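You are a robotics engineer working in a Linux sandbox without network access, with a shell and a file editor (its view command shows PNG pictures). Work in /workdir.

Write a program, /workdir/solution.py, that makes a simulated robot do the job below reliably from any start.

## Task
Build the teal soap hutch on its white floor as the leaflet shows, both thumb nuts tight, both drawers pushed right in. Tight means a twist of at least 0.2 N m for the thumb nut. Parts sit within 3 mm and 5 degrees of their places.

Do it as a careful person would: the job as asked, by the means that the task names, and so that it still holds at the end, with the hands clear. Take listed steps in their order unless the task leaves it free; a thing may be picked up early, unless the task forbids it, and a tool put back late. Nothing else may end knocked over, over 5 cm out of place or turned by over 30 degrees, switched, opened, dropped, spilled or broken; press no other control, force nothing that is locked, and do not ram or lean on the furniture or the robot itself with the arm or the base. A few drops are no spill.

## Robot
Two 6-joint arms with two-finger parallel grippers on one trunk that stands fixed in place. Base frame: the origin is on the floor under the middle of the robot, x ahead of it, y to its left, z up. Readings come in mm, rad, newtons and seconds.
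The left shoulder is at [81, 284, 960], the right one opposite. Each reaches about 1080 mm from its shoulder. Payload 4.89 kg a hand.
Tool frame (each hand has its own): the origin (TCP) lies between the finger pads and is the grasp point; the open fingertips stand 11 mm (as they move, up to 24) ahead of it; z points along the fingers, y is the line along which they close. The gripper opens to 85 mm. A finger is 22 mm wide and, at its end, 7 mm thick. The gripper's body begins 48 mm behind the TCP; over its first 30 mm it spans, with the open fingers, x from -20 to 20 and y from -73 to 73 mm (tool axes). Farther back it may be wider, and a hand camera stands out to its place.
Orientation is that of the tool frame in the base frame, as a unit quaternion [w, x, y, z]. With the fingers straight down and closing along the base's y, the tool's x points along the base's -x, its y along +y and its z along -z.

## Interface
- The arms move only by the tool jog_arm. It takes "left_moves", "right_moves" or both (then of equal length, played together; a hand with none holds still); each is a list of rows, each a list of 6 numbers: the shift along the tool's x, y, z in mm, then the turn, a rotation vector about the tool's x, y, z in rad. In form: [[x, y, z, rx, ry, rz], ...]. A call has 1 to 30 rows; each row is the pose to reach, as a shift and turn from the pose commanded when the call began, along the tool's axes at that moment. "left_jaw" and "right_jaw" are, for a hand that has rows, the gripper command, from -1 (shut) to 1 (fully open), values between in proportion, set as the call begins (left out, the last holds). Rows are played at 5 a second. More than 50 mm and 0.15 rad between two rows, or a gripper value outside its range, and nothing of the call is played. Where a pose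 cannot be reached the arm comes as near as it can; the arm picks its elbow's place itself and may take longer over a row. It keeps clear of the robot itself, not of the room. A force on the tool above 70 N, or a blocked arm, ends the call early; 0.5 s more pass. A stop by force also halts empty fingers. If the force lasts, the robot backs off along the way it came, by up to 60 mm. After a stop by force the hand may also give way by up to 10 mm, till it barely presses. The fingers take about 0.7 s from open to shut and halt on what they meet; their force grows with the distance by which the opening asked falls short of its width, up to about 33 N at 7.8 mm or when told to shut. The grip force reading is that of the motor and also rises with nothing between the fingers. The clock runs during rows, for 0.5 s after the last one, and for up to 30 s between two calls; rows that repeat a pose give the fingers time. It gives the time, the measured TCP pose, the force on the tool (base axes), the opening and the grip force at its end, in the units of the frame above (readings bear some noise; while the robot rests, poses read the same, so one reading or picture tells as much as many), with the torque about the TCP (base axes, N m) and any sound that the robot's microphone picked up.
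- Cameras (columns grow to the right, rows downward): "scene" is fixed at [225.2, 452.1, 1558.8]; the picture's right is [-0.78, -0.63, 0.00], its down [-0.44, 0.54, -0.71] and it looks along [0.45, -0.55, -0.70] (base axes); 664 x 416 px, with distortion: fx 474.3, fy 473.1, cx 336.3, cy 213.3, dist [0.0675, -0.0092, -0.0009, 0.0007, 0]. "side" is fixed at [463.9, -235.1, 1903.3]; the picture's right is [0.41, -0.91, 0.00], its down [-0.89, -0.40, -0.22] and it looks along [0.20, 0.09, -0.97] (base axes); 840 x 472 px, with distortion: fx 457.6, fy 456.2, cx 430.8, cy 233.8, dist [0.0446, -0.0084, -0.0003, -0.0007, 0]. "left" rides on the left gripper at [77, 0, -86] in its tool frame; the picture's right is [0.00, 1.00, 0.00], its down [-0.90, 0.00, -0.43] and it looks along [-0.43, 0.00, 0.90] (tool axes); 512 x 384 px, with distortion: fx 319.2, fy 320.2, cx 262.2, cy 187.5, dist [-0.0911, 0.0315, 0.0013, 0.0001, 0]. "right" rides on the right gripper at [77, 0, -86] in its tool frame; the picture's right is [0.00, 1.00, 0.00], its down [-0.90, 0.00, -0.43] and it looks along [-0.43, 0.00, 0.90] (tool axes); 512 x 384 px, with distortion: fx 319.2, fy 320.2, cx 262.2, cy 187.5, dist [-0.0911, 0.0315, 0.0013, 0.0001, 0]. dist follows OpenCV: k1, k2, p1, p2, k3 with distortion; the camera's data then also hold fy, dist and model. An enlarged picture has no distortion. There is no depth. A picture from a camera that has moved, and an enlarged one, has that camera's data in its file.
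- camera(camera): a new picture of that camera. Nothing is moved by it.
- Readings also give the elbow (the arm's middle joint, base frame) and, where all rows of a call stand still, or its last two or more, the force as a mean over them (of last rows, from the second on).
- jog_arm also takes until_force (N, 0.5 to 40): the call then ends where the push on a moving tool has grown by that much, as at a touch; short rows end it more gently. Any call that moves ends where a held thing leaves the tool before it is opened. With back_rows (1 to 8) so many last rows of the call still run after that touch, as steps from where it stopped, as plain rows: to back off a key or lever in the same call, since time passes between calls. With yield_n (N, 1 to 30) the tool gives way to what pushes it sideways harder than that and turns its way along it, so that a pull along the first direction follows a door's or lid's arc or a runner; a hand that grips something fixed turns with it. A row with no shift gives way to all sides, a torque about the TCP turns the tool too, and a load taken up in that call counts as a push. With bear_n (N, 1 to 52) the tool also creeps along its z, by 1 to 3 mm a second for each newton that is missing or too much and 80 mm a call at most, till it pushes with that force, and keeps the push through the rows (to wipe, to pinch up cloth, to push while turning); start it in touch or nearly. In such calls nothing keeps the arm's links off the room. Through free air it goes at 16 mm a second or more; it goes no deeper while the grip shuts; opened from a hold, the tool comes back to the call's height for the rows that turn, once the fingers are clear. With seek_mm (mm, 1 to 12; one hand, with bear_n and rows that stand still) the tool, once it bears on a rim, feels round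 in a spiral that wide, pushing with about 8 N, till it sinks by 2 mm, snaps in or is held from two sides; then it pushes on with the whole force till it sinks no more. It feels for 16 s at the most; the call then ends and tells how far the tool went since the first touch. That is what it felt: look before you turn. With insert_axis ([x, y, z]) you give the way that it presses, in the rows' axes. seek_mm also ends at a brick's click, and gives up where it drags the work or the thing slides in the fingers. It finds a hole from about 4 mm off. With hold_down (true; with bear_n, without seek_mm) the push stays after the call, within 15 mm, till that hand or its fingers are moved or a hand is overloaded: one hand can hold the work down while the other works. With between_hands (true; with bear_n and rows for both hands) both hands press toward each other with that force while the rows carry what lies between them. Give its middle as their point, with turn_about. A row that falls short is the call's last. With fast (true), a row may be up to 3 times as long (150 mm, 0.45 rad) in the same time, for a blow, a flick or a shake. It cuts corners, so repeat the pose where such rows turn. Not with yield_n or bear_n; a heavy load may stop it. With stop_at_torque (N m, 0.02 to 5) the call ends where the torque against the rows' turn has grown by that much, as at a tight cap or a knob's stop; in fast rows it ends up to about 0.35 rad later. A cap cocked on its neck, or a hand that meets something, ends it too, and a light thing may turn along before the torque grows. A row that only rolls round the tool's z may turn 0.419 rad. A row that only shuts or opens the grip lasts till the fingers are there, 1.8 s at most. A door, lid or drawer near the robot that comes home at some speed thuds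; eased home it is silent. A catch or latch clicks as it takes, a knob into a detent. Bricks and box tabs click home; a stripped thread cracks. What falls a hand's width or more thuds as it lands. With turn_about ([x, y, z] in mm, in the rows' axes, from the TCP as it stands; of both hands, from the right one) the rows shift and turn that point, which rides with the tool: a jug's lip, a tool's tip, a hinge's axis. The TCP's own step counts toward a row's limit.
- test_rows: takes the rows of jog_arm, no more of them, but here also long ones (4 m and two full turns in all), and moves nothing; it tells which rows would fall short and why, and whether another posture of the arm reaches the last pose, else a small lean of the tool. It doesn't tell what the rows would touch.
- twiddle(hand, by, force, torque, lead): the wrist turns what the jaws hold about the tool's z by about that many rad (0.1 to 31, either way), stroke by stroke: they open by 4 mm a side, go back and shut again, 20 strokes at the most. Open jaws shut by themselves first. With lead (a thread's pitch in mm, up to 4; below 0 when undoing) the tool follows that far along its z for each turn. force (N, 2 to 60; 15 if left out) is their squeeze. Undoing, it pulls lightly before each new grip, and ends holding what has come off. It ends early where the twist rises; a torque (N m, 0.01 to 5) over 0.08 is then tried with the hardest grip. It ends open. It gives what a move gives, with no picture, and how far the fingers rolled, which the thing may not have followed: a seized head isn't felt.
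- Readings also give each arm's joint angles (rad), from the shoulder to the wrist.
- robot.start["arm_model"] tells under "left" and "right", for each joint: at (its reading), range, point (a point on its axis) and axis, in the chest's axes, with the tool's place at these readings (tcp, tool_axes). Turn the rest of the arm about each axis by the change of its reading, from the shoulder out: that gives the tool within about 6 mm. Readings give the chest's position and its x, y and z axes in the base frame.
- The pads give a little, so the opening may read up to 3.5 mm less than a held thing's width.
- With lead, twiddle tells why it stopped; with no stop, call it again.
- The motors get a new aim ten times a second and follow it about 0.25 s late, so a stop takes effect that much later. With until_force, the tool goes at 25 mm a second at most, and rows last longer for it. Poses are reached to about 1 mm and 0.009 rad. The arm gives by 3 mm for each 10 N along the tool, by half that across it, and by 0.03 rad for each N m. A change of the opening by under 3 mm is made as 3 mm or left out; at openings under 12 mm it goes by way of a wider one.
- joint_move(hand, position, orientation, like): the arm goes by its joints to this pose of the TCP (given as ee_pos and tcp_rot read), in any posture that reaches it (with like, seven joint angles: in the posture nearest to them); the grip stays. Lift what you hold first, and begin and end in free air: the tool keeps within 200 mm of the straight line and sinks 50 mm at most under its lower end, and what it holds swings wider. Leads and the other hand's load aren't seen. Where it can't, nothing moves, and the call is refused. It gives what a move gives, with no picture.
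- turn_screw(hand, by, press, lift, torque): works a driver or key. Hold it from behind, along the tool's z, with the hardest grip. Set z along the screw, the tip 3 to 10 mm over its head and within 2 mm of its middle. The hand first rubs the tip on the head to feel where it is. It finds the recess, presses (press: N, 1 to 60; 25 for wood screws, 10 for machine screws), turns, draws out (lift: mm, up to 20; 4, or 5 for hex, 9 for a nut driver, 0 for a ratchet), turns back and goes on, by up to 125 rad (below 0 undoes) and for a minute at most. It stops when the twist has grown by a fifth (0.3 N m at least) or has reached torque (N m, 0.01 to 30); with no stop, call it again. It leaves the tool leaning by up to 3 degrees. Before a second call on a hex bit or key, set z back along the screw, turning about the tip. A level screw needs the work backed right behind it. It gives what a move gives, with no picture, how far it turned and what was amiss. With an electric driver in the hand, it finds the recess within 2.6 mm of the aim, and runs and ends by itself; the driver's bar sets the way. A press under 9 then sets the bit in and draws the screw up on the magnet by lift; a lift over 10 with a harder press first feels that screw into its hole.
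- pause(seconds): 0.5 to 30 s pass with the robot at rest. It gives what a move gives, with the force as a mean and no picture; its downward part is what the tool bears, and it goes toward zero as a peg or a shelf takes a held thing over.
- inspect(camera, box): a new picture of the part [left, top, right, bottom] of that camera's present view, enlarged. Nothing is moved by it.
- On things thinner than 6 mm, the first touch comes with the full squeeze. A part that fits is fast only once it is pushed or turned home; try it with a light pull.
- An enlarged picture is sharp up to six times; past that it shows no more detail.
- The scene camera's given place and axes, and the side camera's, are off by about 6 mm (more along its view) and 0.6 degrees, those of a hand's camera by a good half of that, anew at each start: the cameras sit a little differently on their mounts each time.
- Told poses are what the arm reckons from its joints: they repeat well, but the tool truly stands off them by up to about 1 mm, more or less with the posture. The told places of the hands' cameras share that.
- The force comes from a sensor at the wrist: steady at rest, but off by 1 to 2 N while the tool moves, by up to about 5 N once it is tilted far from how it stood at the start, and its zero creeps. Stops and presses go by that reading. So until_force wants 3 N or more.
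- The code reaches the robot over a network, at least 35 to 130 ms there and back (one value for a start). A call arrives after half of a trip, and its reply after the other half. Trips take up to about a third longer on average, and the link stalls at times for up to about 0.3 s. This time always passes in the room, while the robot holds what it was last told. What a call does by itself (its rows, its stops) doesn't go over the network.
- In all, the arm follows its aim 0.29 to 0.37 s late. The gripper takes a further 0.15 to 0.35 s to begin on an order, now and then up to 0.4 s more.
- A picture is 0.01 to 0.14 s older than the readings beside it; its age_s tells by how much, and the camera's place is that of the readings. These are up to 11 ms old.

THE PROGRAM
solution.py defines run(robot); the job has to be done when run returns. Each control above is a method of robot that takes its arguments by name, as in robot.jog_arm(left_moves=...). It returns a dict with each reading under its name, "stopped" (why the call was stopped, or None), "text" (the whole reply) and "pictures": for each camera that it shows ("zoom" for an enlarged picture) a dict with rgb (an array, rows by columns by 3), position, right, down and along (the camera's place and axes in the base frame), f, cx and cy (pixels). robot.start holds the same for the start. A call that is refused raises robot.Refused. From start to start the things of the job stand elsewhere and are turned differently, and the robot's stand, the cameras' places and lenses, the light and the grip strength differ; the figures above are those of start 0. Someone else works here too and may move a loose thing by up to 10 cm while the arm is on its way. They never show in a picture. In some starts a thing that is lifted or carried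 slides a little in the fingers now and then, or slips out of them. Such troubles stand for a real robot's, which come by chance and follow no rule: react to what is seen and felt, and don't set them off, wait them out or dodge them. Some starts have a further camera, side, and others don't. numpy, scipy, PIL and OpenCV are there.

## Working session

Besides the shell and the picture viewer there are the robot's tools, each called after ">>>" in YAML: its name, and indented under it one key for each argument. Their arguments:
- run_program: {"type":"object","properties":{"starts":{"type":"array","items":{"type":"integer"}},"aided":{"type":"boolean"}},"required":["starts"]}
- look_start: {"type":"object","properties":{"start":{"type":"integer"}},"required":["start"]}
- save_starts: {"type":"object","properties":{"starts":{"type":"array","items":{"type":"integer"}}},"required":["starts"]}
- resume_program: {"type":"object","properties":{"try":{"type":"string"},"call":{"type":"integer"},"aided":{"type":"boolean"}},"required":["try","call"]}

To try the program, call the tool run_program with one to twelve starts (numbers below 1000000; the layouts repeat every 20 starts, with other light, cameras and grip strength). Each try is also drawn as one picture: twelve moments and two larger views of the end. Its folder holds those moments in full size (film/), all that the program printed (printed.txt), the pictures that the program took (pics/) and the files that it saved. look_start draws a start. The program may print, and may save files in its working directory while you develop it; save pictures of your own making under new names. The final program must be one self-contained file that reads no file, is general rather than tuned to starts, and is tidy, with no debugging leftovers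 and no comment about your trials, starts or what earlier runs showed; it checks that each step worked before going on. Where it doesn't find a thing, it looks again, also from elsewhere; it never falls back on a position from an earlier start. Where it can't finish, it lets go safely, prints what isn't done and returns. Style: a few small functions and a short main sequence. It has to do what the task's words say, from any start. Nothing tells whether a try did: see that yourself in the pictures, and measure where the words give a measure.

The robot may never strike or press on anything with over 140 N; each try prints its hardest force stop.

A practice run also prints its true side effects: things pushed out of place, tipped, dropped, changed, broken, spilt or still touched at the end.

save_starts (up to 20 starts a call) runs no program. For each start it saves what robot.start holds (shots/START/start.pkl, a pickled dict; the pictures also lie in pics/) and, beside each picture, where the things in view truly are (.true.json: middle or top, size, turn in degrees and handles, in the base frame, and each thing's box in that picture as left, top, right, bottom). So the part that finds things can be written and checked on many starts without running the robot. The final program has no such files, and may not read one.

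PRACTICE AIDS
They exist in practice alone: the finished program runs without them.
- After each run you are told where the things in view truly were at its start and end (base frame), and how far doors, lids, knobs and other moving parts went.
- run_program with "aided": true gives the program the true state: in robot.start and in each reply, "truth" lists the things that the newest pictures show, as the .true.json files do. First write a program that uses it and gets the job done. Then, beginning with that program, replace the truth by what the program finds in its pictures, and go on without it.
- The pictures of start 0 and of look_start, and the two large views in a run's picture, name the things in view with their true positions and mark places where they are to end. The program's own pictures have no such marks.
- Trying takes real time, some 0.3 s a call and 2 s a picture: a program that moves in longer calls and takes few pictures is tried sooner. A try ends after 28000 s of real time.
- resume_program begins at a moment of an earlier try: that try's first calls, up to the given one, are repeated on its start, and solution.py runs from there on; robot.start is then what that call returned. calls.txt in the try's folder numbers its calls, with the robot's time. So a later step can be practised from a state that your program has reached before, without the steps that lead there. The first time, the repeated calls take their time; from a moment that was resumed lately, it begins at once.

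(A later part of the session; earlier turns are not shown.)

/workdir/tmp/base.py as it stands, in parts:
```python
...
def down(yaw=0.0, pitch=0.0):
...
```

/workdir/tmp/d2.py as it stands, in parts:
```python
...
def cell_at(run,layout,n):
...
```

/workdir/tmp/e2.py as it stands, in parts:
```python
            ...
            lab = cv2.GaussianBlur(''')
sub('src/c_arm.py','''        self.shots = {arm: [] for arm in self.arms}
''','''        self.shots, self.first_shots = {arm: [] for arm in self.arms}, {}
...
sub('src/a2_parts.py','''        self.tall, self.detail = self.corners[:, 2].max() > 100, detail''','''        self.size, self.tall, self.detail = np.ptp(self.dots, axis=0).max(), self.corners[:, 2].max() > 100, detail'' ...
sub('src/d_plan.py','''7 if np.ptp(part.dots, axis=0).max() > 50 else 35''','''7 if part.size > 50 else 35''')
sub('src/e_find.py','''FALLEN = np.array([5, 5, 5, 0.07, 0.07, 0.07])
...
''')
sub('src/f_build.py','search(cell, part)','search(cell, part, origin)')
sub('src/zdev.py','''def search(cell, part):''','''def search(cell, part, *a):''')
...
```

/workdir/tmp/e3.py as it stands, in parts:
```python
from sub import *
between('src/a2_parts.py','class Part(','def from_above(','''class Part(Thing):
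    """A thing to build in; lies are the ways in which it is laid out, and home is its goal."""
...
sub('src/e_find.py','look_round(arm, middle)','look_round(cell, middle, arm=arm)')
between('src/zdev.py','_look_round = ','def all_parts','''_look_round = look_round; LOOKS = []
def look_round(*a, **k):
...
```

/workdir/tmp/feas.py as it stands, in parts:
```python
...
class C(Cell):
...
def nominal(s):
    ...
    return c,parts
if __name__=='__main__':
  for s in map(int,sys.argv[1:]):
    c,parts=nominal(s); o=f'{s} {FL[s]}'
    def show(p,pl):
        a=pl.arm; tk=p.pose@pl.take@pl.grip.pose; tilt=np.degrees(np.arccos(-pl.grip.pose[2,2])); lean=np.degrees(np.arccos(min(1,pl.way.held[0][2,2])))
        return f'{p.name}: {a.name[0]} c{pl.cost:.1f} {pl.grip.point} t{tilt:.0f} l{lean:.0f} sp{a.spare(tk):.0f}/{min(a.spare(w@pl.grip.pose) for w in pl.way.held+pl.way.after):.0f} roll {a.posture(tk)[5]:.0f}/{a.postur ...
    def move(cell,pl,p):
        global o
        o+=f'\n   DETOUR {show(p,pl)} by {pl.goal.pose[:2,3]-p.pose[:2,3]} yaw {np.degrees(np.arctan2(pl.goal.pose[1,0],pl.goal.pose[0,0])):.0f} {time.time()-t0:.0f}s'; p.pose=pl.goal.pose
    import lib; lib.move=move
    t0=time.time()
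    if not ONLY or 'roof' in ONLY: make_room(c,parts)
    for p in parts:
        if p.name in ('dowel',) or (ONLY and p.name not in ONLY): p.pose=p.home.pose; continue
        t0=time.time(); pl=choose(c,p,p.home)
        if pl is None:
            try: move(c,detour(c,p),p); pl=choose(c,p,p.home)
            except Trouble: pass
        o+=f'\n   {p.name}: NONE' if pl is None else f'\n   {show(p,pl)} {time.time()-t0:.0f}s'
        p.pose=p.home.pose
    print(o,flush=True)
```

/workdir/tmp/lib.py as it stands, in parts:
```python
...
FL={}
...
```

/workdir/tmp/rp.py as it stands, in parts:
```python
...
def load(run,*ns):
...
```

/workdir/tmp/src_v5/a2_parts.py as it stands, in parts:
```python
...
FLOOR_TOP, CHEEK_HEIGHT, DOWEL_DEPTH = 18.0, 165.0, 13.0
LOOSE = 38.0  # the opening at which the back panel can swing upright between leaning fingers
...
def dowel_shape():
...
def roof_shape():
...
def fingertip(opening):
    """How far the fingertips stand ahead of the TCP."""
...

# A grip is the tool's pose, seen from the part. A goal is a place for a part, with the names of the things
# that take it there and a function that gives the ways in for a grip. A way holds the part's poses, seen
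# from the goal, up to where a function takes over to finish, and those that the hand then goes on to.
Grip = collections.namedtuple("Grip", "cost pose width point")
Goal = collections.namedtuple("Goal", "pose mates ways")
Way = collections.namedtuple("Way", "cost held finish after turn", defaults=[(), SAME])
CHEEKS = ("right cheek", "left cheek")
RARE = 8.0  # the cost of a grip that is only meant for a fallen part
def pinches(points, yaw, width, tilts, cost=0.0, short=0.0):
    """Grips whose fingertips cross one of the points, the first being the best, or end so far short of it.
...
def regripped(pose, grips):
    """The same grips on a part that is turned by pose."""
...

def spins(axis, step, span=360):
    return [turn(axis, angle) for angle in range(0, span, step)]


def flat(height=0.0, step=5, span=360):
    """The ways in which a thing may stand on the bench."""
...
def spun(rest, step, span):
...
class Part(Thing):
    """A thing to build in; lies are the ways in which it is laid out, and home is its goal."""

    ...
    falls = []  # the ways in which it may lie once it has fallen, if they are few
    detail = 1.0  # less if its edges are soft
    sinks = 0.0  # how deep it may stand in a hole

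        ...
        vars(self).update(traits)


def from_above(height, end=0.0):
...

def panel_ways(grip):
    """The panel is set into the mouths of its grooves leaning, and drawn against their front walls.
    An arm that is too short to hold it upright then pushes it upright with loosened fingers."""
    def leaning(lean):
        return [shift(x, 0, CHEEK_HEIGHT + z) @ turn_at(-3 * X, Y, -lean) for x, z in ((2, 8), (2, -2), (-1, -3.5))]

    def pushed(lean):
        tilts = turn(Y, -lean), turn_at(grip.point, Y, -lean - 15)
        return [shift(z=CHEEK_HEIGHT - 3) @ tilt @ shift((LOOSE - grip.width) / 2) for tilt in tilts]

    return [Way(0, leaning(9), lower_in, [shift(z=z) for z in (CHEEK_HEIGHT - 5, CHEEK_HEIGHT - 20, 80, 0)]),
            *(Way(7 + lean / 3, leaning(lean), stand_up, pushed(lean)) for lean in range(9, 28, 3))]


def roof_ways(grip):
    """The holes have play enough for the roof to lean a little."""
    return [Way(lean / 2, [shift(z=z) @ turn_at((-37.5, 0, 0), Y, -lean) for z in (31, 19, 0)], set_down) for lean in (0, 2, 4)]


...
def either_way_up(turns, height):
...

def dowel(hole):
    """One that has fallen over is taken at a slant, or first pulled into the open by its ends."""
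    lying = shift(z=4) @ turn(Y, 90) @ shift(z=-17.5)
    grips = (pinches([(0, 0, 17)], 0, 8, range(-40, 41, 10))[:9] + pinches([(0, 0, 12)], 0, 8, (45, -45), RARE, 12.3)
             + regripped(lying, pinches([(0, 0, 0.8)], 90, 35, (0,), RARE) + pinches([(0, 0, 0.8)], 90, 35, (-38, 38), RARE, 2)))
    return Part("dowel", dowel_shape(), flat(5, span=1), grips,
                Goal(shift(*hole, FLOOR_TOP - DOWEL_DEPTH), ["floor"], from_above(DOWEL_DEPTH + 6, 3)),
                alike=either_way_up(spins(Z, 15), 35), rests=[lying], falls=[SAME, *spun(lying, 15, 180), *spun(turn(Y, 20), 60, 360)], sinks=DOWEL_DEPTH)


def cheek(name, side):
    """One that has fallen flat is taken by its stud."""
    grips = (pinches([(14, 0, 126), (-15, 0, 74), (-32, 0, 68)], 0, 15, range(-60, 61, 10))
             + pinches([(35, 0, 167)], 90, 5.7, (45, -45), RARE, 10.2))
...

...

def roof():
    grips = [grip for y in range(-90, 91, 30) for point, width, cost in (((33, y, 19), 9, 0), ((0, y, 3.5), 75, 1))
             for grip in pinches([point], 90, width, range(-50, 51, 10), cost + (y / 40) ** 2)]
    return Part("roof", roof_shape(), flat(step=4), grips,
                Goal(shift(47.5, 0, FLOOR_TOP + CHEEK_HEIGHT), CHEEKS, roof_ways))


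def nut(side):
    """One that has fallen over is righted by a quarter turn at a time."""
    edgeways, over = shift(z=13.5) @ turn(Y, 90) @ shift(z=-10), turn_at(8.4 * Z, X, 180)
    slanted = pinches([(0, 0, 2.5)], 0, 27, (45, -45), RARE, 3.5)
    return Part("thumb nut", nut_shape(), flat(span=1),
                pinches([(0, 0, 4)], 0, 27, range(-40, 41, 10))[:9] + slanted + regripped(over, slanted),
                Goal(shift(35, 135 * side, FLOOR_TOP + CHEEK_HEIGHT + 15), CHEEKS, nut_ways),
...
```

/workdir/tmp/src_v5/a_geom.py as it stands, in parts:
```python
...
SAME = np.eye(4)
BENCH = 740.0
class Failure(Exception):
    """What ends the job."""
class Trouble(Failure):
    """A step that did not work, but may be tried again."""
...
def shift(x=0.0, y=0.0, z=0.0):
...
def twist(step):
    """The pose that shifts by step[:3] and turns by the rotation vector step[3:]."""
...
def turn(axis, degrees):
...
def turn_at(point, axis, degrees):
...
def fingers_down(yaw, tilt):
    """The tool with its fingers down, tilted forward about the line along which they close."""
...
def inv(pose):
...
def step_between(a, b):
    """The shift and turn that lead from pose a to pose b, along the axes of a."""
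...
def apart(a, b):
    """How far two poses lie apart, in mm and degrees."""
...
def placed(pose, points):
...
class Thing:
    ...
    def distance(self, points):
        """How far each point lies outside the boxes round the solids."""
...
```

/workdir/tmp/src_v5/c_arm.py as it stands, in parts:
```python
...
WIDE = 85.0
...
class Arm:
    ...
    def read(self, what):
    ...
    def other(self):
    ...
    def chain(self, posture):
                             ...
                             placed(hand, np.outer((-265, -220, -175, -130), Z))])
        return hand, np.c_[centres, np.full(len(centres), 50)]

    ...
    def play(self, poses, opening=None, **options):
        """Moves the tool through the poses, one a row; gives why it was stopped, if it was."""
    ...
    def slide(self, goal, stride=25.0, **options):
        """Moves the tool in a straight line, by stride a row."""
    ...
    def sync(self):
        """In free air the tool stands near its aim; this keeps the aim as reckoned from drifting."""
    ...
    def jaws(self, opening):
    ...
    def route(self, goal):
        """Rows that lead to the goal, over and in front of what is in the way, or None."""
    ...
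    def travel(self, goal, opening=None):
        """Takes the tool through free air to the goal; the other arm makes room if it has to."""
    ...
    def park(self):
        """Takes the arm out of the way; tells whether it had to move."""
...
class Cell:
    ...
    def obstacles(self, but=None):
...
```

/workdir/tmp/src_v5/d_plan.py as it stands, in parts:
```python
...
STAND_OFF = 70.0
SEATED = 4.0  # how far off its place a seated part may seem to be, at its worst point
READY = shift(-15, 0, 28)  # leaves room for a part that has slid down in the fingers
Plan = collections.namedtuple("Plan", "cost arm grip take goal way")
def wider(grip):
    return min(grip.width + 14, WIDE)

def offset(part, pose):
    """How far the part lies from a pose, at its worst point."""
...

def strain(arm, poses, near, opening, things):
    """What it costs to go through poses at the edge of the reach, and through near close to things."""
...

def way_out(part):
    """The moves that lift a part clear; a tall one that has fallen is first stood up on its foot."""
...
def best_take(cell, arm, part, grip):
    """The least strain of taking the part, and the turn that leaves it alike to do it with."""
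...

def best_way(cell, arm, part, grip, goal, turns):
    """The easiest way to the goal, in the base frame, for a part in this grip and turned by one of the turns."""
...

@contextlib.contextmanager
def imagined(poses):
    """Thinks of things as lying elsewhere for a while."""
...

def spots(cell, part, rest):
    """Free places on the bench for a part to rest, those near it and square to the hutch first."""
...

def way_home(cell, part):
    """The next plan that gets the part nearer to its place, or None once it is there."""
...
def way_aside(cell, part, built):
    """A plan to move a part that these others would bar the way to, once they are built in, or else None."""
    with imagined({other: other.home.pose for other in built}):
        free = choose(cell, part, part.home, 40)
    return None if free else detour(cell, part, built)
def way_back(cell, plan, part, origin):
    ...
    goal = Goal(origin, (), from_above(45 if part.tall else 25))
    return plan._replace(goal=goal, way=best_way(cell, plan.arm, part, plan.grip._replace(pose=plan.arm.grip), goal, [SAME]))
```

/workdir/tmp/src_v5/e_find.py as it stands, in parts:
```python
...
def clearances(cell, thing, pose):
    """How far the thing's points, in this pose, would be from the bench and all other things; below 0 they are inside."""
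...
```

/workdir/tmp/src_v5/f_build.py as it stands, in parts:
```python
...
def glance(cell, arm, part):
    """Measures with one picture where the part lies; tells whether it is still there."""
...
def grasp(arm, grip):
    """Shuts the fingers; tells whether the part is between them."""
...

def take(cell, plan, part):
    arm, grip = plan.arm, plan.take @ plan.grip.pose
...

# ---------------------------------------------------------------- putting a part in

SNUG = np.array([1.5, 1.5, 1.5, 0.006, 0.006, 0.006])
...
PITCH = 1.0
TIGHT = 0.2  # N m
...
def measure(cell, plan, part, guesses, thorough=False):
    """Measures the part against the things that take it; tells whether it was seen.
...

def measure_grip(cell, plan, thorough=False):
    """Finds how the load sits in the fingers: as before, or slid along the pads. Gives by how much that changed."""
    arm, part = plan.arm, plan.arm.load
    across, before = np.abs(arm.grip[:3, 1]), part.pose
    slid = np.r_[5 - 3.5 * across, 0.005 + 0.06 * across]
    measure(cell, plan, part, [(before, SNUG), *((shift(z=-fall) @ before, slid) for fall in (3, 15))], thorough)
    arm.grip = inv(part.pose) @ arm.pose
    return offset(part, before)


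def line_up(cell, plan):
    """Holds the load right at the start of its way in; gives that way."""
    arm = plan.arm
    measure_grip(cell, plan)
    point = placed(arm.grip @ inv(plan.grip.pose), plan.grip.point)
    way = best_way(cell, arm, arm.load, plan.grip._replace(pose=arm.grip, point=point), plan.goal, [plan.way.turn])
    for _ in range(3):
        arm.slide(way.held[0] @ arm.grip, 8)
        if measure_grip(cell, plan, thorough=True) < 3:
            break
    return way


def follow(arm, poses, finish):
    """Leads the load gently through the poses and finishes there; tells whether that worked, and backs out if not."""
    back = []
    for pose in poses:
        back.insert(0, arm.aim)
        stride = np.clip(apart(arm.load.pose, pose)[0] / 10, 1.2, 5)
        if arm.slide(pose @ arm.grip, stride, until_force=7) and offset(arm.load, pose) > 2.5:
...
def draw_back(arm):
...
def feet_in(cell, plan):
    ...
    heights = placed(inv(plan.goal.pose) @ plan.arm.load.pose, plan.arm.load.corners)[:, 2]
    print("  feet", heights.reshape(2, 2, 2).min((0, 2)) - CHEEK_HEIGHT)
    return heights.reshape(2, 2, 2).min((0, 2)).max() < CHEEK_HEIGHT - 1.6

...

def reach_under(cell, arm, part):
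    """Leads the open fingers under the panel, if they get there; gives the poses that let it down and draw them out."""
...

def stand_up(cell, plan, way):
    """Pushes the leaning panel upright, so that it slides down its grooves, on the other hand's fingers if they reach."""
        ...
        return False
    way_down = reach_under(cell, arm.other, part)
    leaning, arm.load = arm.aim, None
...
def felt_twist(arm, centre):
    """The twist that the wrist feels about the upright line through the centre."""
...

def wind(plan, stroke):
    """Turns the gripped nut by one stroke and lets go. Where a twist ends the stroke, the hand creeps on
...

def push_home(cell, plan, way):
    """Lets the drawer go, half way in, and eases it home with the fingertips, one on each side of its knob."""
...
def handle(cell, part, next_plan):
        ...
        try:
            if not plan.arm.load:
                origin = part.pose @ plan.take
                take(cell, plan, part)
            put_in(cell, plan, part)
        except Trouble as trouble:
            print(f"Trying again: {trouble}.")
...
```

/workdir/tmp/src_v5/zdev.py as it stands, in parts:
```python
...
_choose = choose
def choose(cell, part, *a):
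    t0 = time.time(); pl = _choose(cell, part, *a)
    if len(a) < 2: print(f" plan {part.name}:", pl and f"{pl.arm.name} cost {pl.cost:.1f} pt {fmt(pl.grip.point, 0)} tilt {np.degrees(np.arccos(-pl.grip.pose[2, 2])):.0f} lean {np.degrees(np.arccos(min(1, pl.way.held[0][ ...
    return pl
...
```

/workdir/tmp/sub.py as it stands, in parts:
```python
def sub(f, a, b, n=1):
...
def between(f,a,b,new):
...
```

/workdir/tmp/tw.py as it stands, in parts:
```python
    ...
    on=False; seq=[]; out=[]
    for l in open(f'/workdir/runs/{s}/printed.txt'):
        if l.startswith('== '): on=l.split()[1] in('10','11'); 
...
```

```bash
cd /workdir/tmp; cat > e1.py <<'E'
from sub import *
# ---- grips with play, helper poses, pads
sub('src/a2_parts.py','''# A grip is the tool's pose, seen from the part. A goal is a place for a part, with the names of the things
# that take it there and a function that gives the ways in for a grip. A way holds the part's poses, seen
# from the goal, up to where a function takes over to finish, and those that the hand then goes on to.
Grip = collections.namedtuple("Grip", "cost pose width point")''','''# A grip is the tool's pose, seen from the part; play is how much wider the fingers come in. A goal is a place
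# for a part, with the names of the things that take it there and a function that gives the ways in for a grip.
# A way holds the part's poses, seen from the goal, up to where a function takes over to finish, those that
# the hand then goes on to, and those of the other hand's tool, if that is to help.
Grip = collections.namedtuple("Grip", "cost pose width point play", defaults=[14])''')
sub('src/a2_parts.py','''Way = collections.namedtuple("Way", "cost held finish after turn", defaults=[(), SAME])''','''Way = collections.namedtuple("Way", "cost held finish after helper turn", defaults=[(), (), SAME])''')
sub('src/a2_parts.py','''def spins(axis''','''def or_narrow(grips):
    """The grips, and the same again for tight places."""
    return grips + [grip._replace(cost=grip.cost + 4, play=6) for grip in grips]


def spins(axis''')
sub('src/a2_parts.py','''    detail = 1.0  # less''','''    pads = []  # the ways in which open fingertips can press on it to drag it
    detail = 1.0  # less''')
between('src/a2_parts.py','def panel_ways','def roof_ways','''def panel_ways(grip):
    """The panel is set into the mouths of its grooves leaning, and drawn against their front walls. An arm that is
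    too short to hold it upright then pushes it upright with loosened fingers, and the other hand lets it down."""
    def leaning(lean):
        return [shift(x, 0, CHEEK_HEIGHT + z) @ turn_at(-3 * X, Y, -lean) for x, z in ((2, 8), (2, -2), (-4.5, -2), (-1.5, -4))]

    def pushed(lean):
        tilts = turn(Y, -lean), turn_at(grip.point, Y, -lean - 15)
        return [shift(z=CHEEK_HEIGHT - 3) @ tilt @ shift((LOOSE - grip.width) / 2) for tilt in tilts]

    under = [shift(x, 0, z) @ fingers_down(0, tilt) @ shift(11, 0, -fingertip(WIDE))
             for x, z, tilt in ((-190, 150, 70), (11, 144, 70), (11, 90, 52), (10, 34, 38), (-20, 38, 38))]
    return [Way(0, leaning(14), lower_in, [shift(z=z) for z in (CHEEK_HEIGHT - 5, CHEEK_HEIGHT - 20, 80, 0)]),
            *(Way(7 + lean / 3, leaning(lean), stand_up, pushed(lean), under) for lean in range(15, 34, 3))]


''')
between('src/a2_parts.py','def dowel(hole)','def cheek(name','''def dowel(hole):
    """One that has fallen over is taken at a slant, or first pulled into the open by its ends."""
    lying = shift(z=4) @ turn(Y, 90) @ shift(z=-17.5)
    by_ends = pinches([(0, 0, 0.8)], 90, 35, (0,), RARE) + pinches([(0, 0, 0.8)], 90, 35, (-38, 38), RARE, 2)
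    grips = (pinches([(0, 0, 17)], 0, 8, range(-40, 41, 10))[:9]
             + or_narrow(pinches([(0, 0, 12)], 0, 8, (45, -45), RARE, 12.3) + regripped(lying, by_ends)))
    return Part("dowel", dowel_shape(), flat(5, span=1), grips,
                Goal(shift(*hole, FLOOR_TOP - DOWEL_DEPTH), ["floor"], from_above(DOWEL_DEPTH + 6, 3)),
                alike=either_way_up(spins(Z, 15), 35), rests=[lying], sinks=DOWEL_DEPTH,
                falls=[SAME, *spun(lying, 15, 180), *spun(turn(Y, 20), 60, 360)])


''')
sub('src/a2_parts.py','''pinches([(0, 0, 4)], 0, 27, range(-40, 41, 10))[:9] + slanted + regripped(over, slanted),''','''or_narrow(pinches([(0, 0, 4)], 0, 27, range(-40, 41, 10))[:9] + slanted + regripped(over, slanted)),''')
between('src/a2_parts.py','def roof():','def nut(side','''def roof():
    """It is heavy enough to swing between the pads unless it is taken near its middle."""
    grips = [grip for y in range(-60, 61, 15) for point, width, cost in (((33, y, 19), 9, 0), ((0, y, 3.5), 75, 1))
             for grip in pinches([point], 90, width, range(-60, 61, 10), cost + (y / 18) ** 2)]
    return Part("roof", roof_shape(), flat(step=4), grips,
                Goal(shift(47.5, 0, FLOOR_TOP + CHEEK_HEIGHT), CHEEKS, roof_ways),
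                pads=pinches([(-8, 0, 19)], 0, WIDE, range(-30, 31, 10)))


''')
# ---- planning
sub('src/d_plan.py','grip.width + 14, WIDE','grip.width + grip.play, WIDE')
between('src/d_plan.py','def strain(','def way_out','''def strain(arm, poses, near, opening, things, slack=0.0):
    """What it costs to go through poses at the edge of the reach, and through near close to things."""
    spare = np.array([arm.spare(pose) for pose in poses])
    if spare.min() < 4 - slack:
        return np.inf
    gaps = np.concatenate([arm.gaps(pose, opening, things) for pose in near])
    return np.exp(2 - spare / 14).sum() + np.exp(0.5 - gaps / 4).sum() if gaps.min() > 0.5 - slack else np.inf


''')
between('src/d_plan.py','def best_way(','@contextlib','''def best_way(cell, arm, part, grip, goal, turns, slack=0.0):
    """The easiest way to the goal, in the base frame, for a part in this grip and turned by one of the turns."""
    options = []
    for alike, way in itertools.product(turns, goal.ways(grip)):
        held, after = ([goal.pose @ pose @ alike for pose in poses] for poses in (way.held, way.after))
        helper, near = [goal.pose @ pose for pose in way.helper], [pose @ grip.pose for pose in held + after]
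        near.append(near[-1] @ shift(z=-40))
        cost = way.cost + strain(arm, near + [READY @ near[0]], near, wider(grip), cell.obstacles(part), slack)
        cost += 40 * any(arm.other.spare(pose) < 4 for pose in helper)
        options.append(Way(cost, held, way.finish, after, helper, alike))
    return min(options, key=lambda way: way.cost)


def choose(cell, part, goal, most=np.inf, grips=None):
    """The easiest plan to take a part from where it lies to the goal, or None."""
    best = Plan(most, None, None, None, None, None)
    for grip, arm in itertools.product(sorted(grips or part.grips, key=lambda grip: grip.cost), cell.arms):
        cost, take = best_take(cell, arm, part, grip) if grip.cost < best.cost else (np.inf, None)
        if grip.cost + cost < best.cost:
            way = best_way(cell, arm, part, grip, goal, [alike for alike in part.alike if alike[2, 2] > 0])
            best = min(best, Plan(grip.cost + cost + way.cost, arm, grip, take, goal, way), key=lambda plan: plan.cost)
    return best if best.arm else None


''')
between('src/d_plan.py','def spots(','def way_home','''def room(cell, part, pose):
    """How near the part, in this pose, comes to any other thing."""
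    points = placed(pose, part.dots)
    return min(thing.distance(points).min() for thing in cell.obstacles(part))


def spots(cell, part, rest):
    """Free places on the bench for a part to rest, those near it and square to the hutch first."""
    options = []
    for x, y in itertools.product(*(np.arange(low, high, 10) for low, high in zip(*cell.span))):
        for angle in (0, 15, -15, 45, -45, 90, -90, 180):
            pose = shift(x, y, BENCH) @ turn(Z, angle) @ rest
            far, turned = np.hypot(x - part.pose[0, 3] + 35, y - part.pose[1, 3]), apart(part.pose, pose)[1]
            options.append((far + (abs(angle) + turned) / 2, len(options), pose))
    for _, _, pose in sorted(options):
        points = placed(pose, part.dots)[:, :2]
        if (cell.span[0] < points).all() and (points < cell.span[1]).all() and room(cell, part, pose) > (7 if part.size > 50 else 25):
            yield pose


def carried(cell, part, spot):
    return choose(cell, part, Goal(spot, (), from_above(15)), RARE + 18)


def dragged(cell, part, spot):
    way = [part.pose @ twist(share * step_between(part.pose, spot)) for share in np.linspace(0.2, 1, 9)]
    if part.pads and apart(part.pose, spot)[1] < 25 and min(room(cell, part, pose) for pose in way) > 1:
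        return choose(cell, part, Goal(spot, (), lambda grip: [Way(0, [SAME], drag)]), grips=part.pads)
    return None


def detour(cell, part, built=()):
    """A plan to move the part to a place from which it can be built in, once these others are, or else righted."""
    for moved_to, rest in itertools.product((carried, dragged), part.rests):
        for spot in itertools.islice(spots(cell, part, rest), 40):
            plan = moved_to(cell, part, spot)
            with imagined({part: spot, **{other: other.home.pose for other in built}}):
                if plan and (rest[2, 2] > plan.take[2, 2] * 0 + real_up + 0.5 or choose(cell, part, part.home, EASY)):
                    return plan
    raise Failure(f"no hand gets at the {part.name}")


''')
sub('src/d_plan.py','''    for moved_to, rest in itertools.product((carried, dragged), part.rests):
''','''    up = part.pose[2, 2]
    for moved_to, rest in itertools.product((carried, dragged), part.rests):
''')
sub('src/d_plan.py','rest[2, 2] > plan.take[2, 2] * 0 + real_up + 0.5','rest[2, 2] > up + 0.5')
sub('src/d_plan.py','free = choose(cell, part, part.home, 40)','free = choose(cell, part, part.home, EASY)')
sub('src/d_plan.py','''READY = shift''','''EASY = 40.0  # the cost up to which a plan is good enough to count on
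READY = shift''')
sub('src/d_plan.py','''goal, [SAME]))''','''goal, [SAME], SLACK))''')
sub('src/d_plan.py','''READY = shift''','''SLACK = 4.0  # by how much the margins may shrink once the part is in the hand
READY = shift''')
# ---- the arm's wrist is fatter than its links
sub('src/c_arm.py','''        return hand, np.c_[centres, np.full(len(centres), 50)]''','''        return hand, np.c_[centres, np.repeat([50, 62, 50], [12, 5, 7])]''')
# ---- taking, dragging
between('src/f_build.py','def take(cell','# ---------------------------------------------------------------- putting','''def approach(cell, plan, part):
    """Leads the open fingers to their grip, after a look whether the part is still there."""
    arm, grip = plan.arm, plan.take @ plan.grip.pose
    arm.other.park()
    arm.travel(part.pose @ grip @ shift(z=-STAND_OFF), wider(plan.grip))
    if not glance(cell, arm, part):
        raise Trouble(f"the {part.name} is not where it was")
    arm.slide(part.pose @ grip @ shift(z=-48))
    arm.slide(part.pose @ grip, 5, until_force=8)


def take(cell, plan, part):
    arm = plan.arm
    approach(cell, plan, part)
    if not grasp(arm, plan.grip):
        arm.jaws(wider(plan.grip))
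        raise Trouble(f"the fingers missed the {part.name}")
    part.pose = part.pose @ plan.take
    arm.load, arm.grip = part, inv(part.pose) @ arm.pose
    for pose in [move @ arm.aim for move in way_out(part)]:
        arm.slide(pose, 10)


def drag(cell, plan, part):
    """Presses the open fingertips on a part that no grip gets at, and drags it to the goal."""
    arm = plan.arm
    approach(cell, plan, part)
    arm.play([arm.aim] * 8, bear_n=10)
    arm.slide(plan.goal.pose @ inv(part.pose) @ arm.aim, 3, bear_n=10)
    part.pose = plan.goal.pose
    draw_back(arm)


''')
between('src/f_build.py','def measure_grip','def follow','''def measure_grip(cell, plan, thorough=False):
    """Finds how the load sits in the fingers: as before, or slid or swung between the pads. Gives by how much that changed."""
    arm, part = plan.arm, plan.arm.load
    across, before = np.abs(arm.grip[:3, 1]), part.pose
    moves = [shift(z=-3), shift(z=-15), *(turn_at(arm.pose[:3, 3], arm.pose[:3, 1], angle) for angle in (-12, 12, -24, 24, -36, 36))]
    guesses = [(before, SNUG), *((move @ before, np.r_[5 - 3.5 * across, 0.005 + 0.06 * across]) for move in moves)]
    if not (measure(cell, plan, part, guesses[:3], thorough) or measure(cell, plan, part, guesses, not thorough)):
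        part.pose = before
        raise Trouble(f"the {part.name} is not seen in the fingers")
    arm.grip = inv(part.pose) @ arm.pose
    return offset(part, before)


def line_up(cell, plan):
    """Holds the load right at the start of its way in; gives that way."""
    arm = plan.arm
    measure_grip(cell, plan)
    point = placed(arm.grip @ inv(plan.grip.pose), plan.grip.point)
    way = best_way(cell, arm, arm.load, plan.grip._replace(pose=arm.grip, point=point), plan.goal, [plan.way.turn], SLACK)
    if way.cost == np.inf:
        raise Trouble(f"the {arm.load.name} sits askew in the fingers")
    for _ in range(3):
        arm.slide(way.held[0] @ arm.grip, 8)
        if measure_grip(cell, plan, thorough=True) < 3:
            break
    return way


''')
sub('src/f_build.py','''    print("  feet", heights.reshape(2, 2, 2).min((0, 2)) - CHEEK_HEIGHT)
''','''    print("  feet", heights.reshape(2, 2, 2).min((0, 2)) - CHEEK_HEIGHT)
''')
between('src/f_build.py','def reach_under','def stand_up','''def reach_under(cell, arm, part, poses):
    """Leads the open fingers under the panel, if they get there; gives the poses that let it down and draw them out."""
    if strain(arm, poses, poses, WIDE, cell.obstacles(part), SLACK) == np.inf or not arm.route(poses[0]):
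        return []
    arm.travel(poses[0], WIDE)
    return poses[:1] if arm.slide(poses[1], 12) else poses[2:]


''')
sub('src/f_build.py','reach_under(cell, arm.other, part)','reach_under(cell, arm.other, part, way.helper)')
between('src/f_build.py','def wind(','def push_home','''def wind(plan, stroke, limit):
    """Turns the gripped nut by one stroke and lets go. Where the twist reaches the limit, the hand creeps on
    till that is ample or grows no more. Gives the twist that the nut then took."""
    arm, centre, twists = plan.arm, plan.goal.pose[:3, 3], []
    ample = felt_twist(arm, centre) + 2.3 * TIGHT
    if arm.play(stroke, stop_at_torque=limit):
        for count in range(14):
            arm.play([turn_at(centre, Z, -2.5) @ arm.aim] * 3)
            twists.append(felt_twist(arm, centre))
            if twists[-1] > ample or count - np.argmax(twists) > 3:
                break
    arm.jaws(wider(plan.grip))
    print("  twist", twists and round(np.mean(sorted(twists)[-2:]) - felt_twist(arm, centre), 2))
    return np.mean(sorted(twists)[-2:]) - felt_twist(arm, centre) if twists else 0.0


def screw_on(cell, plan, way):
    """Turns the nut down stroke by stroke, slowly once it nears the roof, till it is tight.
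    The more strokes in a row say so, the less margin is kept for the sensor's noise."""
    def swing(start, end, step):
        return [way.after[0] @ turn(Z, -angle) @ arm.grip for angle in np.linspace(start, end, int(abs(end - start) / step) + 2)[1:]]

    arm, part = plan.arm, plan.arm.load
    arm.slide(shift(z=-6) @ arm.aim, 1, until_force=4)
    measure_grip(cell, plan)
    height = part.pose[2, 3] - plan.goal.pose[2, 3]
    if height > 8.2:
        return False
    span, lift, twists, arm.load = apart(way.after[0], way.after[-1])[1], shift(z=height - 1), [0.0], None
    while height > -7 and len(twists) < 90:
        if not grasp(arm, plan.grip):
            arm.jaws(wider(plan.grip))
            raise (Trouble if len(twists) < 4 else Failure)("the fingers missed the thumb nut")
        step, limit = (7.6, 2.2 * TIGHT) if height > 1.5 else (4.1, 1.25 * TIGHT)
        twists.append(wind(plan, [lift @ pose for pose in swing(0, span, step)], limit))
        if any(min(twists[-count:]) > TIGHT * (1 + count ** -2) for count in (1, 2, 3)):
            part.pose = plan.goal.pose
            draw_back(arm)
            return True
        angle = apart(way.after[0] @ arm.grip, arm.aim)[1]
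        height, lift = height - PITCH * angle / 360, SAME
        arm.play(swing(angle, 0, 7.6))
        arm.sync()
    raise Failure("the thumb nut does not get tight")


''')
sub('src/f_build.py','''        try:
            if not plan.arm.load:
                origin = part.pose @ plan.take
                take(cell, plan, part)
''','''        try:
            if plan.way.finish is drag:
                origin = part.pose
                drag(cell, plan, part)
                continue
            if not plan.arm.load:
                origin = part.pose @ plan.take
                take(cell, plan, part)
''')
sub('src/zdev.py','''def choose(cell, part, *a):
    t0 = time.time(); pl = _choose(cell, part, *a)
    if len(a) < 2:''','''def choose(cell, part, *a, **k):
    t0 = time.time(); pl = _choose(cell, part, *a, **k)
    if len(a) < 2:''')
E
python e1.py; sed -n 40,80p feas.py
```

```text
            except Trouble: pass
        o+=f'\n   {p.name}: NONE' if pl is None else f'\n   {show(p,pl)} {time.time()-t0:.0f}s'
        p.pose=p.home.pose
    print(o,flush=True)
```

```bash
cd /workdir/tmp; cat > e2.py <<'E'
from sub import *
between('src/f_build.py','def measure_grip','def follow','''def measure_grip(cell, plan, thorough=False):
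    """Finds how the load sits in the fingers: as before, or slid or swung between the pads.
    Gives by how much that has changed, which is without end if it is not seen."""
    arm, part = plan.arm, plan.arm.load
    across, before = np.abs(arm.grip[:3, 1]), part.pose
    moves = [shift(z=-3), shift(z=-15), *(turn_at(arm.pose[:3, 3], arm.pose[:3, 1], angle) for angle in (-12, 12, -24, 24, -36, 36))]
    guesses = [(before, SNUG), *((move @ before, np.r_[5 - 3.5 * across, 0.005 + 0.06 * across]) for move in moves)]
    if not (measure(cell, plan, part, guesses[:3], thorough) or measure(cell, plan, part, guesses, not thorough)):
        part.pose = before
        return np.inf
    arm.grip = inv(part.pose) @ arm.pose
    return offset(part, before)


def line_up(cell, plan):
    """Holds the load right at the start of its way in; gives that way."""
    arm, change = plan.arm, measure_grip(cell, plan)
    point = placed(arm.grip @ inv(plan.grip.pose), plan.grip.point)
    way = best_way(cell, arm, arm.load, plan.grip._replace(pose=arm.grip, point=point), plan.goal, [plan.way.turn], SLACK)
    for _ in range(3):
        if change + way.cost < np.inf:
            arm.slide(way.held[0] @ arm.grip, 8)
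            change = measure_grip(cell, plan, thorough=True)
            if change < 3:
                return way
    raise Trouble(f"the {arm.load.name} does not sit right in the fingers")


''')
sub('src/f_build.py','''    measure_grip(cell, plan)
    heights = placed''','''    seen = measure_grip(cell, plan) < np.inf
    heights = placed''')
sub('src/f_build.py','    return heights.reshape','    return seen and heights.reshape')
sub('src/f_build.py','''    measure_grip(cell, plan)
    height = part.pose[2, 3] - plan.goal.pose[2, 3]
    if height > 8.2:''','''    seen = measure_grip(cell, plan) < np.inf
    height = part.pose[2, 3] - plan.goal.pose[2, 3]
    if not seen or height > 8.2:''')
s=open('feas.py').read(); s=s[:s.index("if __name__")]+'''def show(p,pl):
    a=pl.arm; tk=p.pose@pl.take@pl.grip.pose; tilt=np.degrees(np.arccos(-pl.grip.pose[2,2])); lean=np.degrees(np.arccos(min(1,pl.way.held[0][2,2])))
    return f'{p.name[:6]}:{a.name[0]} c{pl.cost:.0f} y{pl.grip.point[1]:.0f} t{tilt:.0f} l{lean:.0f} sp{a.spare(tk):.0f}/{min(a.spare(w@pl.grip.pose) for w in pl.way.held+list(pl.way.after)):.0f}'+(' '+pl.way.finish.__name__ if p.name=='back panel' else '')
if __name__=='__main__':
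  for s in map(int,sys.argv[1:]):
    c,parts=nominal(s); o=f'{s} {FL[s]}'; t0=time.time()
    def move(pl,p):
        global o
        o+=f' | DETOUR {pl.way.finish.__name__} {show(p,pl)} by {pl.goal.pose[:2,3]-p.pose[:2,3]} yaw {np.degrees(np.arctan2(pl.goal.pose[1,0],pl.goal.pose[0,0])):.0f} {time.time()-t0:.0f}s'; p.pose=pl.goal.pose
    try:
        pl=way_aside(c,parts[9],parts[:9])
        if pl: move(pl,parts[9])
        for p in parts:
            if not ONLY or p.name in ONLY:
                pl=way_home(c,p)
                if pl.goal is not p.home: move(pl,p); pl=way_home(c,p)
                if p.name!='dowel' or pl.cost>8: o+=' | '+show(p,pl)
            p.pose=p.home.pose
    except Failure as e: o+=f' FAIL {e}'
    print(o,f'{time.time()-t0:.0f}s',flush=True)
'''
open('feas.py','w').write(s)
E
python e2.py; export OMP_NUM_THREADS=1; (ONLY="roof,back panel" python feas.py 12 16 17 18 0 1 2 3 4 19 > f1.txt 2>&1 &) ; ONLY="roof,back panel" timeout 560 python feas.py 5 6 7 8 9 10 11 13 14 15 > f2.txt 2>&1; cat f1.txt f2.txt
```

```text
12 (900, -180) | DETOUR set_down roof:r c1 y0 t0 l0 sp155/174 by [-20.9  -0.4] yaw 0 8s | back p:l c28 y-60 t40 l33 sp275/14 stand_up | roof:r c15 y-15 t30 l4 sp244/19 21s
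16 (900, -80) | back p:l c20 y-20 t30 l30 sp224/32 stand_up | roof:r c26 y-30 t30 l4 sp238/6 15s
17 (900, -80) | back p:l c20 y-20 t30 l30 sp224/32 stand_up | roof:r c26 y-30 t30 l4 sp253/6 16s
18 (900, -130) | back p:l c23 y-40 t30 l33 sp236/26 stand_up | roof:r c18 y-15 t30 l4 sp257/12 14s
0 (850, -130) | back p:r c15 y40 t60 l14 sp21/18 lower_in | roof:r c5 y0 t30 l0 sp252/41 17s
1 (850, -130) | back p:r c15 y40 t60 l14 sp21/18 lower_in | roof:r c5 y0 t30 l0 sp252/41 17s
2 (850, -80) | back p:l c16 y-20 t40 l18 sp286/41 stand_up | roof:r c7 y0 t30 l2 sp253/39 19s
3 (850, -80) | back p:l c16 y-20 t40 l18 sp286/42 stand_up | roof:r c6 y0 t30 l2 sp257/39 18s
4 (850, -130) | back p:r c15 y40 t60 l14 sp21/18 lower_in | roof:r c5 y0 t30 l0 sp254/41 19s
19 (850, -280) | back p:r c12 y-20 t50 l14 sp83/8 lower_in | roof:r c4 y0 t20 l0 sp271/48 34s
5 (850, -280) | DETOUR set_down roof:r c1 y0 t0 l0 sp238/274 by [-37.6  -1.4] yaw 0 7s | back p:r c12 y-20 t50 l14 sp83/8 lower_in | roof:r c4 y0 t20 l0 sp268/49 38s
6 (850, -80) | DETOUR set_down roof:r c1 y0 t0 l0 sp172/206 by [-34.4 -11.4] yaw 0 7s | back p:l c16 y-20 t40 l18 sp286/41 stand_up | roof:r c6 y0 t30 l2 sp253/38 24s
7 (850, -280) | back p:r c12 y-20 t50 l14 sp83/8 lower_in | roof:r c4 y0 t20 l0 sp264/49 32s
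8 (850, -80) | back p:l c16 y-20 t40 l18 sp286/42 stand_up | roof:r c7 y0 t30 l2 sp254/39 18s
9 (850, -130) | DETOUR set_down roof:r c1 y0 t0 l0 sp198/226 by [-32.2   0.3] yaw 0 7s | back p:r c15 y40 t60 l14 sp21/18 lower_in | roof:r c5 y0 t30 l0 sp252/41 23s
10 (850, -80) | back p:l c16 y-20 t40 l18 sp286/41 stand_up | roof:r c6 y0 t30 l2 sp255/39 19s
11 (850, -80) | back p:l c16 y-20 t40 l18 sp286/42 stand_up | roof:r c6 y0 t30 l2 sp254/39 20s
13 (850, -130) | back p:r c15 y-40 t60 l14 sp21/18 lower_in | roof:r c5 y0 t30 l0 sp252/41 19s
14 (850, -280) | DETOUR set_down roof:r c1 y0 t0 l0 sp233/270 by [-39.5  -1.6] yaw 0 7s | back p:r c12 y-20 t50 l14 sp83/8 lower_in | roof:r c4 y0 t20 l0 sp272/48 40s
15 (850, -80) | back p:l c16 y-20 t40 l18 sp286/41 stand_up | roof:r c6 y0 t30 l2 sp252/39 18s
```

```bash
cd /workdir; for f in runs/*/printed.txt; do grep -H -B1 "LOST the" $f | grep -v "^--" | sed -E 's/runs\///; s/\/printed.txt//; s/ n([0-9]+) \[[^]]*\]/ n\1/; s/F\[.*//' | cut -c1-150; done | tail -40; ls runs | grep -c start; cd tmp; python - <<'E'
from d2 import *
c,parts=cell_at('026_start87',7,51); p=parts[0]
p.pose=shift(712.3,-29.2,743.8)@turn(Z,169.6)@turn(Y,90)@shift(z=-17.5)
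t0=time.time(); pl=way_home(c,p); print(show(p,pl),pl.grip.play,pl.goal is p.home,time.time()-t0)
t0=time.time(); pl=detour(c,p); print(show(p,pl),pl.grip.play,pl.goal.pose[:3,3],time.time()-t0)
c,parts=nominal(6)
for p in parts[:9]: p.pose=p.home.pose
p=parts[9]; print(p.pose[:3,3]); p.pose=shift(697-p.pose[0,3])@p.pose
t0=time.time(); pl=way_home(c,p); print(show(p,pl),pl.way.finish.__name__,pl.goal.pose[:3,3],time.time()-t0)
E
```

```text
021_start25-  #84 t210 r n3  -> [650.6 57.6 816.1] 
021_start25:  #85 LOST the dowel slipped out of the fingers at [706.3 -38.1 929.9] 't: 211.7\nleft_ee_pos: [429.2, 470.4, 1159.9]\nleft_tcp_rot: [0.08
021_start38-  #126 t288 r n5  -> [840.3 150.7 884.5] 
021_start38:  #127 LOST the right cheek slipped out of the fingers at [840.6 150.6 886.1] 't: 288.5\nleft_ee_pos: [431.6, 471.9, 1160.3]\nleft_tcp_rot
022_start38-  #151 t331 l n5  -> [889.2 218.2 941.0] 
022_start38:  #152 LOST the left cheek slipped out of the fingers at [897.0 67.3 1008.4]  []
023_start43-  #139 t346 r n5  -> [790.5 200.2 883.3] 
023_start43:  #140 LOST the right cheek slipped out of the fingers at [804.7 143.6 935.3]  []
023_start43-  #156 t388 r n3 {'right_jaw': -1.0} -> [784.7 199.1 838.7] 
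023_start43:  #157 LOST the right cheek slipped out of the fingers at [784.6 198.9 882.9]  []
023_start58-  #322 t683 r n3  -> [927.3 -267.6 1002.5] 
023_start58:  #323 LOST the thumb nut slipped out of the fingers at [917.8 -273.5 1011.5]  []
025_start60-  #32 t122 r n4  -> [651.3 172.2 816.9] 
025_start60:  #33 LOST the dowel slipped out of the fingers at [651.0 172.1 907.3]  []
025_start63-  #32 t123 r n3  -> [651.2 219.1 817.0] 
025_start63:  #33 LOST the dowel slipped out of the fingers at [821.7 -40.6 936.2]  ['heard: thud']
025_start67-  #411 t1030 r n3 {'right_jaw': -1.0} -> [703.6 12.2 769.5] 
025_start67:  #412 LOST the thumb nut slipped out of the fingers at [703.6 12.2 799.1]  []
025_start67-  #437 t1116 r n4  -> [700.8 14.5 798.7] 
025_start67:  #438 LOST the thumb nut slipped out of the fingers at [748.0 -12.3 936.1]  ['heard: thud']
025_start67-  #462 t1198 r n4  -> [683.5 -15.6 795.0] 
025_start67:  #463 LOST the thumb nut slipped out of the fingers at [683.4 -15.3 945.6]  []
025_start69-  #31 t120 r n3 {'right_jaw': -1.0} -> [729.6 -131.6 783.5] 
025_start69:  #32 LOST the roof slipped out of the fingers at [729.7 -131.7 813.0]  []
025_start72-  #103 t272 r n3 {'right_jaw': -1.0} -> [698.9 186.7 788.5] 
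025_start72:  #104 LOST the dowel slipped out of the fingers at [697.8 187.0 819.0]  []
026_start82-  #436 t1048 l n3  -> [701.8 235.8 799.2] 
026_start82:  #437 LOST the thumb nut slipped out of the fingers at [729.3 218.7 935.9]  ['heard: thud']
026_start87-  #32 t116 r n4  -> [650.8 21.8 816.7] 
026_start87:  #33 LOST the dowel slipped out of the fingers at [736.3 -75.6 931.6]  ['heard: thud']
026_start96-  twist 0.08
026_start96:  #797 LOST the left arm refused: row 1 steps farther than a row can; nothing moved at [932.3 57.8 967.9]  []
026_start96-  #906 t1827 l n6  -> [929.9 58.2 1005.7] 
026_start96:  #907 LOST the thumb nut slipped out of the fingers at [912.7 52.4 1025.4]  []
026_start96-  #931 t1908 l n3  -> [947.9 100.2 990.5] 
026_start96:  #932 LOST the thumb nut slipped out of the fingers at [929.2 61.7 1090.5]  []
026_start96-  #956 t1999 r n3  -> [983.5 -17.1 1007.2] 
026_start96:  #957 LOST the thumb nut slipped out of the fingers at [917.7 50.3 1011.3]  []
77
dowel:r c18 y0 t45 l0 sp268/176 6 True 3.897064685821533Traceback (most recent call last):
  File "<stdin>", line 5, in <module>
  File "/workdir/src/d_plan.py", line 125, in detour
    raise Failure(f"no hand gets at the {part.name}")
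lib.Failure: no hand gets at the dowel
```

```bash
cd /workdir/tmp; cat > d3.py <<'E'
from d2 import *
c,parts=cell_at('026_start87',7,51); p=parts[0]
p.pose=shift(712.3,-29.2,743.8)@turn(Z,169.6)@turn(Y,90)@shift(z=-17.5)
t0=time.time(); S=list(itertools.islice(spots(c,p,p.rests[0]),40)); print(len(S),time.time()-t0)
for s in S[:40:5]:
    pl=choose(c,p,Goal(s,(),from_above(15)))
    with imagined({p:s}): on=choose(c,p,p.home)
    print(s[:3,3],s[:3,2],pl and round(pl.cost,1),on and round(on.cost,1))
c,parts=nominal(6)
for p in parts[:9]: p.pose=p.home.pose
p=parts[9]; print(p.pose[:3,3]); p.pose=shift(697-p.pose[0,3])@p.pose
t0=time.time(); pl=way_home(c,p); print(show(p,pl),pl.way.finish.__name__,pl.goal.pose[:3,3],time.time()-t0)
E
python d3.py
```

```text
40 10.121663570404053
[700.1  54.  744. ] [0. 1. 0.] None None
[710.1  64.  744. ] [0. 1. 0.] None None
[692.6 101.5 744. ] [1. 0. 0.] None None
[950.1 -16.  744. ] [0. 1. 0.] None None
[932.6  41.5 744. ] [1. 0. 0.] None None
[943.2 -13.1 744. ] [1.  0.3 0. ] None None
[950.1  19.  744. ] [ 0. -1.  0.] None None
[947.7  -0.9 744. ] [0.7 0.7 0. ] None None
[707. -94. 740.]
roof:r c1 y0 t0 l0 sp219/255 drag [ 662.6 -105.4  740. ] 151.1765055656433
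```

```bash
cd /workdir/tmp; cat > d4.py <<'E'
from feas import *
rng=np.random.default_rng(int(sys.argv[1])); tally=collections.Counter()
for s in map(int,sys.argv[2:]):
    c,parts=nominal(s); k=rng.integers(4)
    for q in parts[:k]: q.pose=q.home.pose
    p=parts[k]; a,b=p.pose[:2,3].copy(),p.home.pose[:2,3]; n=0
    while n<10:
        xy=a+(b-a)*rng.uniform(0,0.8)+rng.normal(0,40,2); rot=turn(Z,rng.uniform(0,180))
        for lv in (0,18):
            P=shift(*xy,BENCH+lv)@rot@p.rests[0]; g=clearances(c,p,P)
            if -0.5<g.min()<0.5 and (g<0.5).sum()>=2: break
        else: continue
        n+=1; p.pose=P; pl=choose(c,p,p.home)
        if pl: r='direct'+('n' if pl.grip.play<14 else '')
        else:
            t=min((best_take(c,arm,p,g)[0],g.width) for g in p.grips for arm in c.arms)
            r='none' if t[0]==np.inf else f'take{t[1]}'
            print(s,k,r,placed(P,[0,0,17.5]),P[:3,2],flush=True)
        tally[r]+=1
print(tally)
E
export OMP_NUM_THREADS=1; (python d4.py 1 0 2 5 12 > f1.txt 2>&1 &); python d4.py 2 7 16 3 9 > f2.txt 2>&1; sleep 20; cat f1.txt f2.txt
```

```text
0 1 take35 [665.5  44.5 744. ] [-0.7  0.7  0. ]
0 1 none [734.3 141.4 744. ] [-1.   0.1  0. ]
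0 1 none [727.1 -83.6 744. ] [0.9 0.5 0. ]
0 1 none [ 749.1 -168.2  744. ] [0.7 0.8 0. ]
0 1 none [729.1  57.5 744. ] [-0.5  0.9  0. ]
2 2 take35 [689.2 255.4 744. ] [0.4 0.9 0. ]
2 2 none [729.5 267.7 744. ] [0.3 0.9 0. ]
2 2 none [830.6 149.1 744. ] [0.4 0.9 0. ]
2 2 none [690.1 219.3 744. ] [-1.   0.1  0. ]
2 2 take35 [809.9 138.4 744. ] [-0.3  1.   0. ]
2 2 take35 [788.2 118.5 744. ] [1.  0.2 0. ]
5 0 none [709.9 -45.6 744. ] [0.6 0.8 0. ]
5 0 take35 [704.1  50.2 744. ] [0.1 1.  0. ]
12 1 none [783.4  89.8 744. ] [-0.8  0.7  0. ]
12 1 none [ 826.8 -219.3  762. ] [-0.9  0.5  0. ]
12 1 take35 [ 819.3 -254.   762. ] [0.4 0.9 0. ]
12 1 take35 [669.2 120.6 744. ] [-0.5  0.9  0. ]
12 1 none [669.6 123.5 744. ] [0.5 0.9 0. ]
Counter({'direct': 20, 'none': 11, 'take35': 7, 'directn': 2})
7 3 none [668.1 -34.1 744. ] [-0.3  1.   0. ]
7 3 none [765.4 -27.5 744. ] [0.2 1.  0. ]
7 3 take35 [745.8 -21.7 744. ] [-1.   0.1  0. ]
7 3 none [695.8 111.2 744. ] [-0.5  0.8  0. ]
7 3 none [673.7 -18.  744. ] [-0.9  0.3  0. ]
7 3 none [690.6 -48.7 744. ] [-0.6  0.8  0. ]
7 3 none [718.5 -56.5 744. ] [0.8 0.7 0. ]
16 1 none [794.1  13.5 744. ] [0.6 0.8 0. ]
16 1 take35 [737.  159.8 744. ] [1.  0.2 0. ]
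16 1 none [760.2 149.  744. ] [-1.   0.3  0. ]
3 2 none [699.1 234.6 744. ] [0.7 0.7 0. ]
3 2 take35 [816.9 115.2 744. ] [1.  0.3 0. ]
3 2 none [720.8 204.5 744. ] [-0.6  0.8  0. ]
3 2 none [851.1 149.4 744. ] [0.3 0.9 0. ]
3 2 none [827.2  97.7 744. ] [0.2 1.  0. ]
3 2 take35 [714.1 236.1 744. ] [-1.   0.3  0. ]
3 2 none [796.4 102.1 744. ] [0.8 0.6 0. ]
3 2 none [862.5 172.4 744. ] [0.7 0.8 0. ]
9 1 take35 [626.5 213.7 744. ] [0. 1. 0.]
9 1 take35 [ 783.1 -115.   762. ] [0.9 0.5 0. ]
9 1 take35 [699.1  95.8 744. ] [0.4 0.9 0. ]
9 1 none [636.9  89.9 744. ] [0.1 1.  0. ]
9 1 none [712.6  96.4 744. ] [-0.7  0.7  0. ]
9 1 take35 [ 769.7 -102.2  762. ] [1.  0.2 0. ]
Counter({'none': 16, 'direct': 12, 'take35': 8, 'directn': 4})
```

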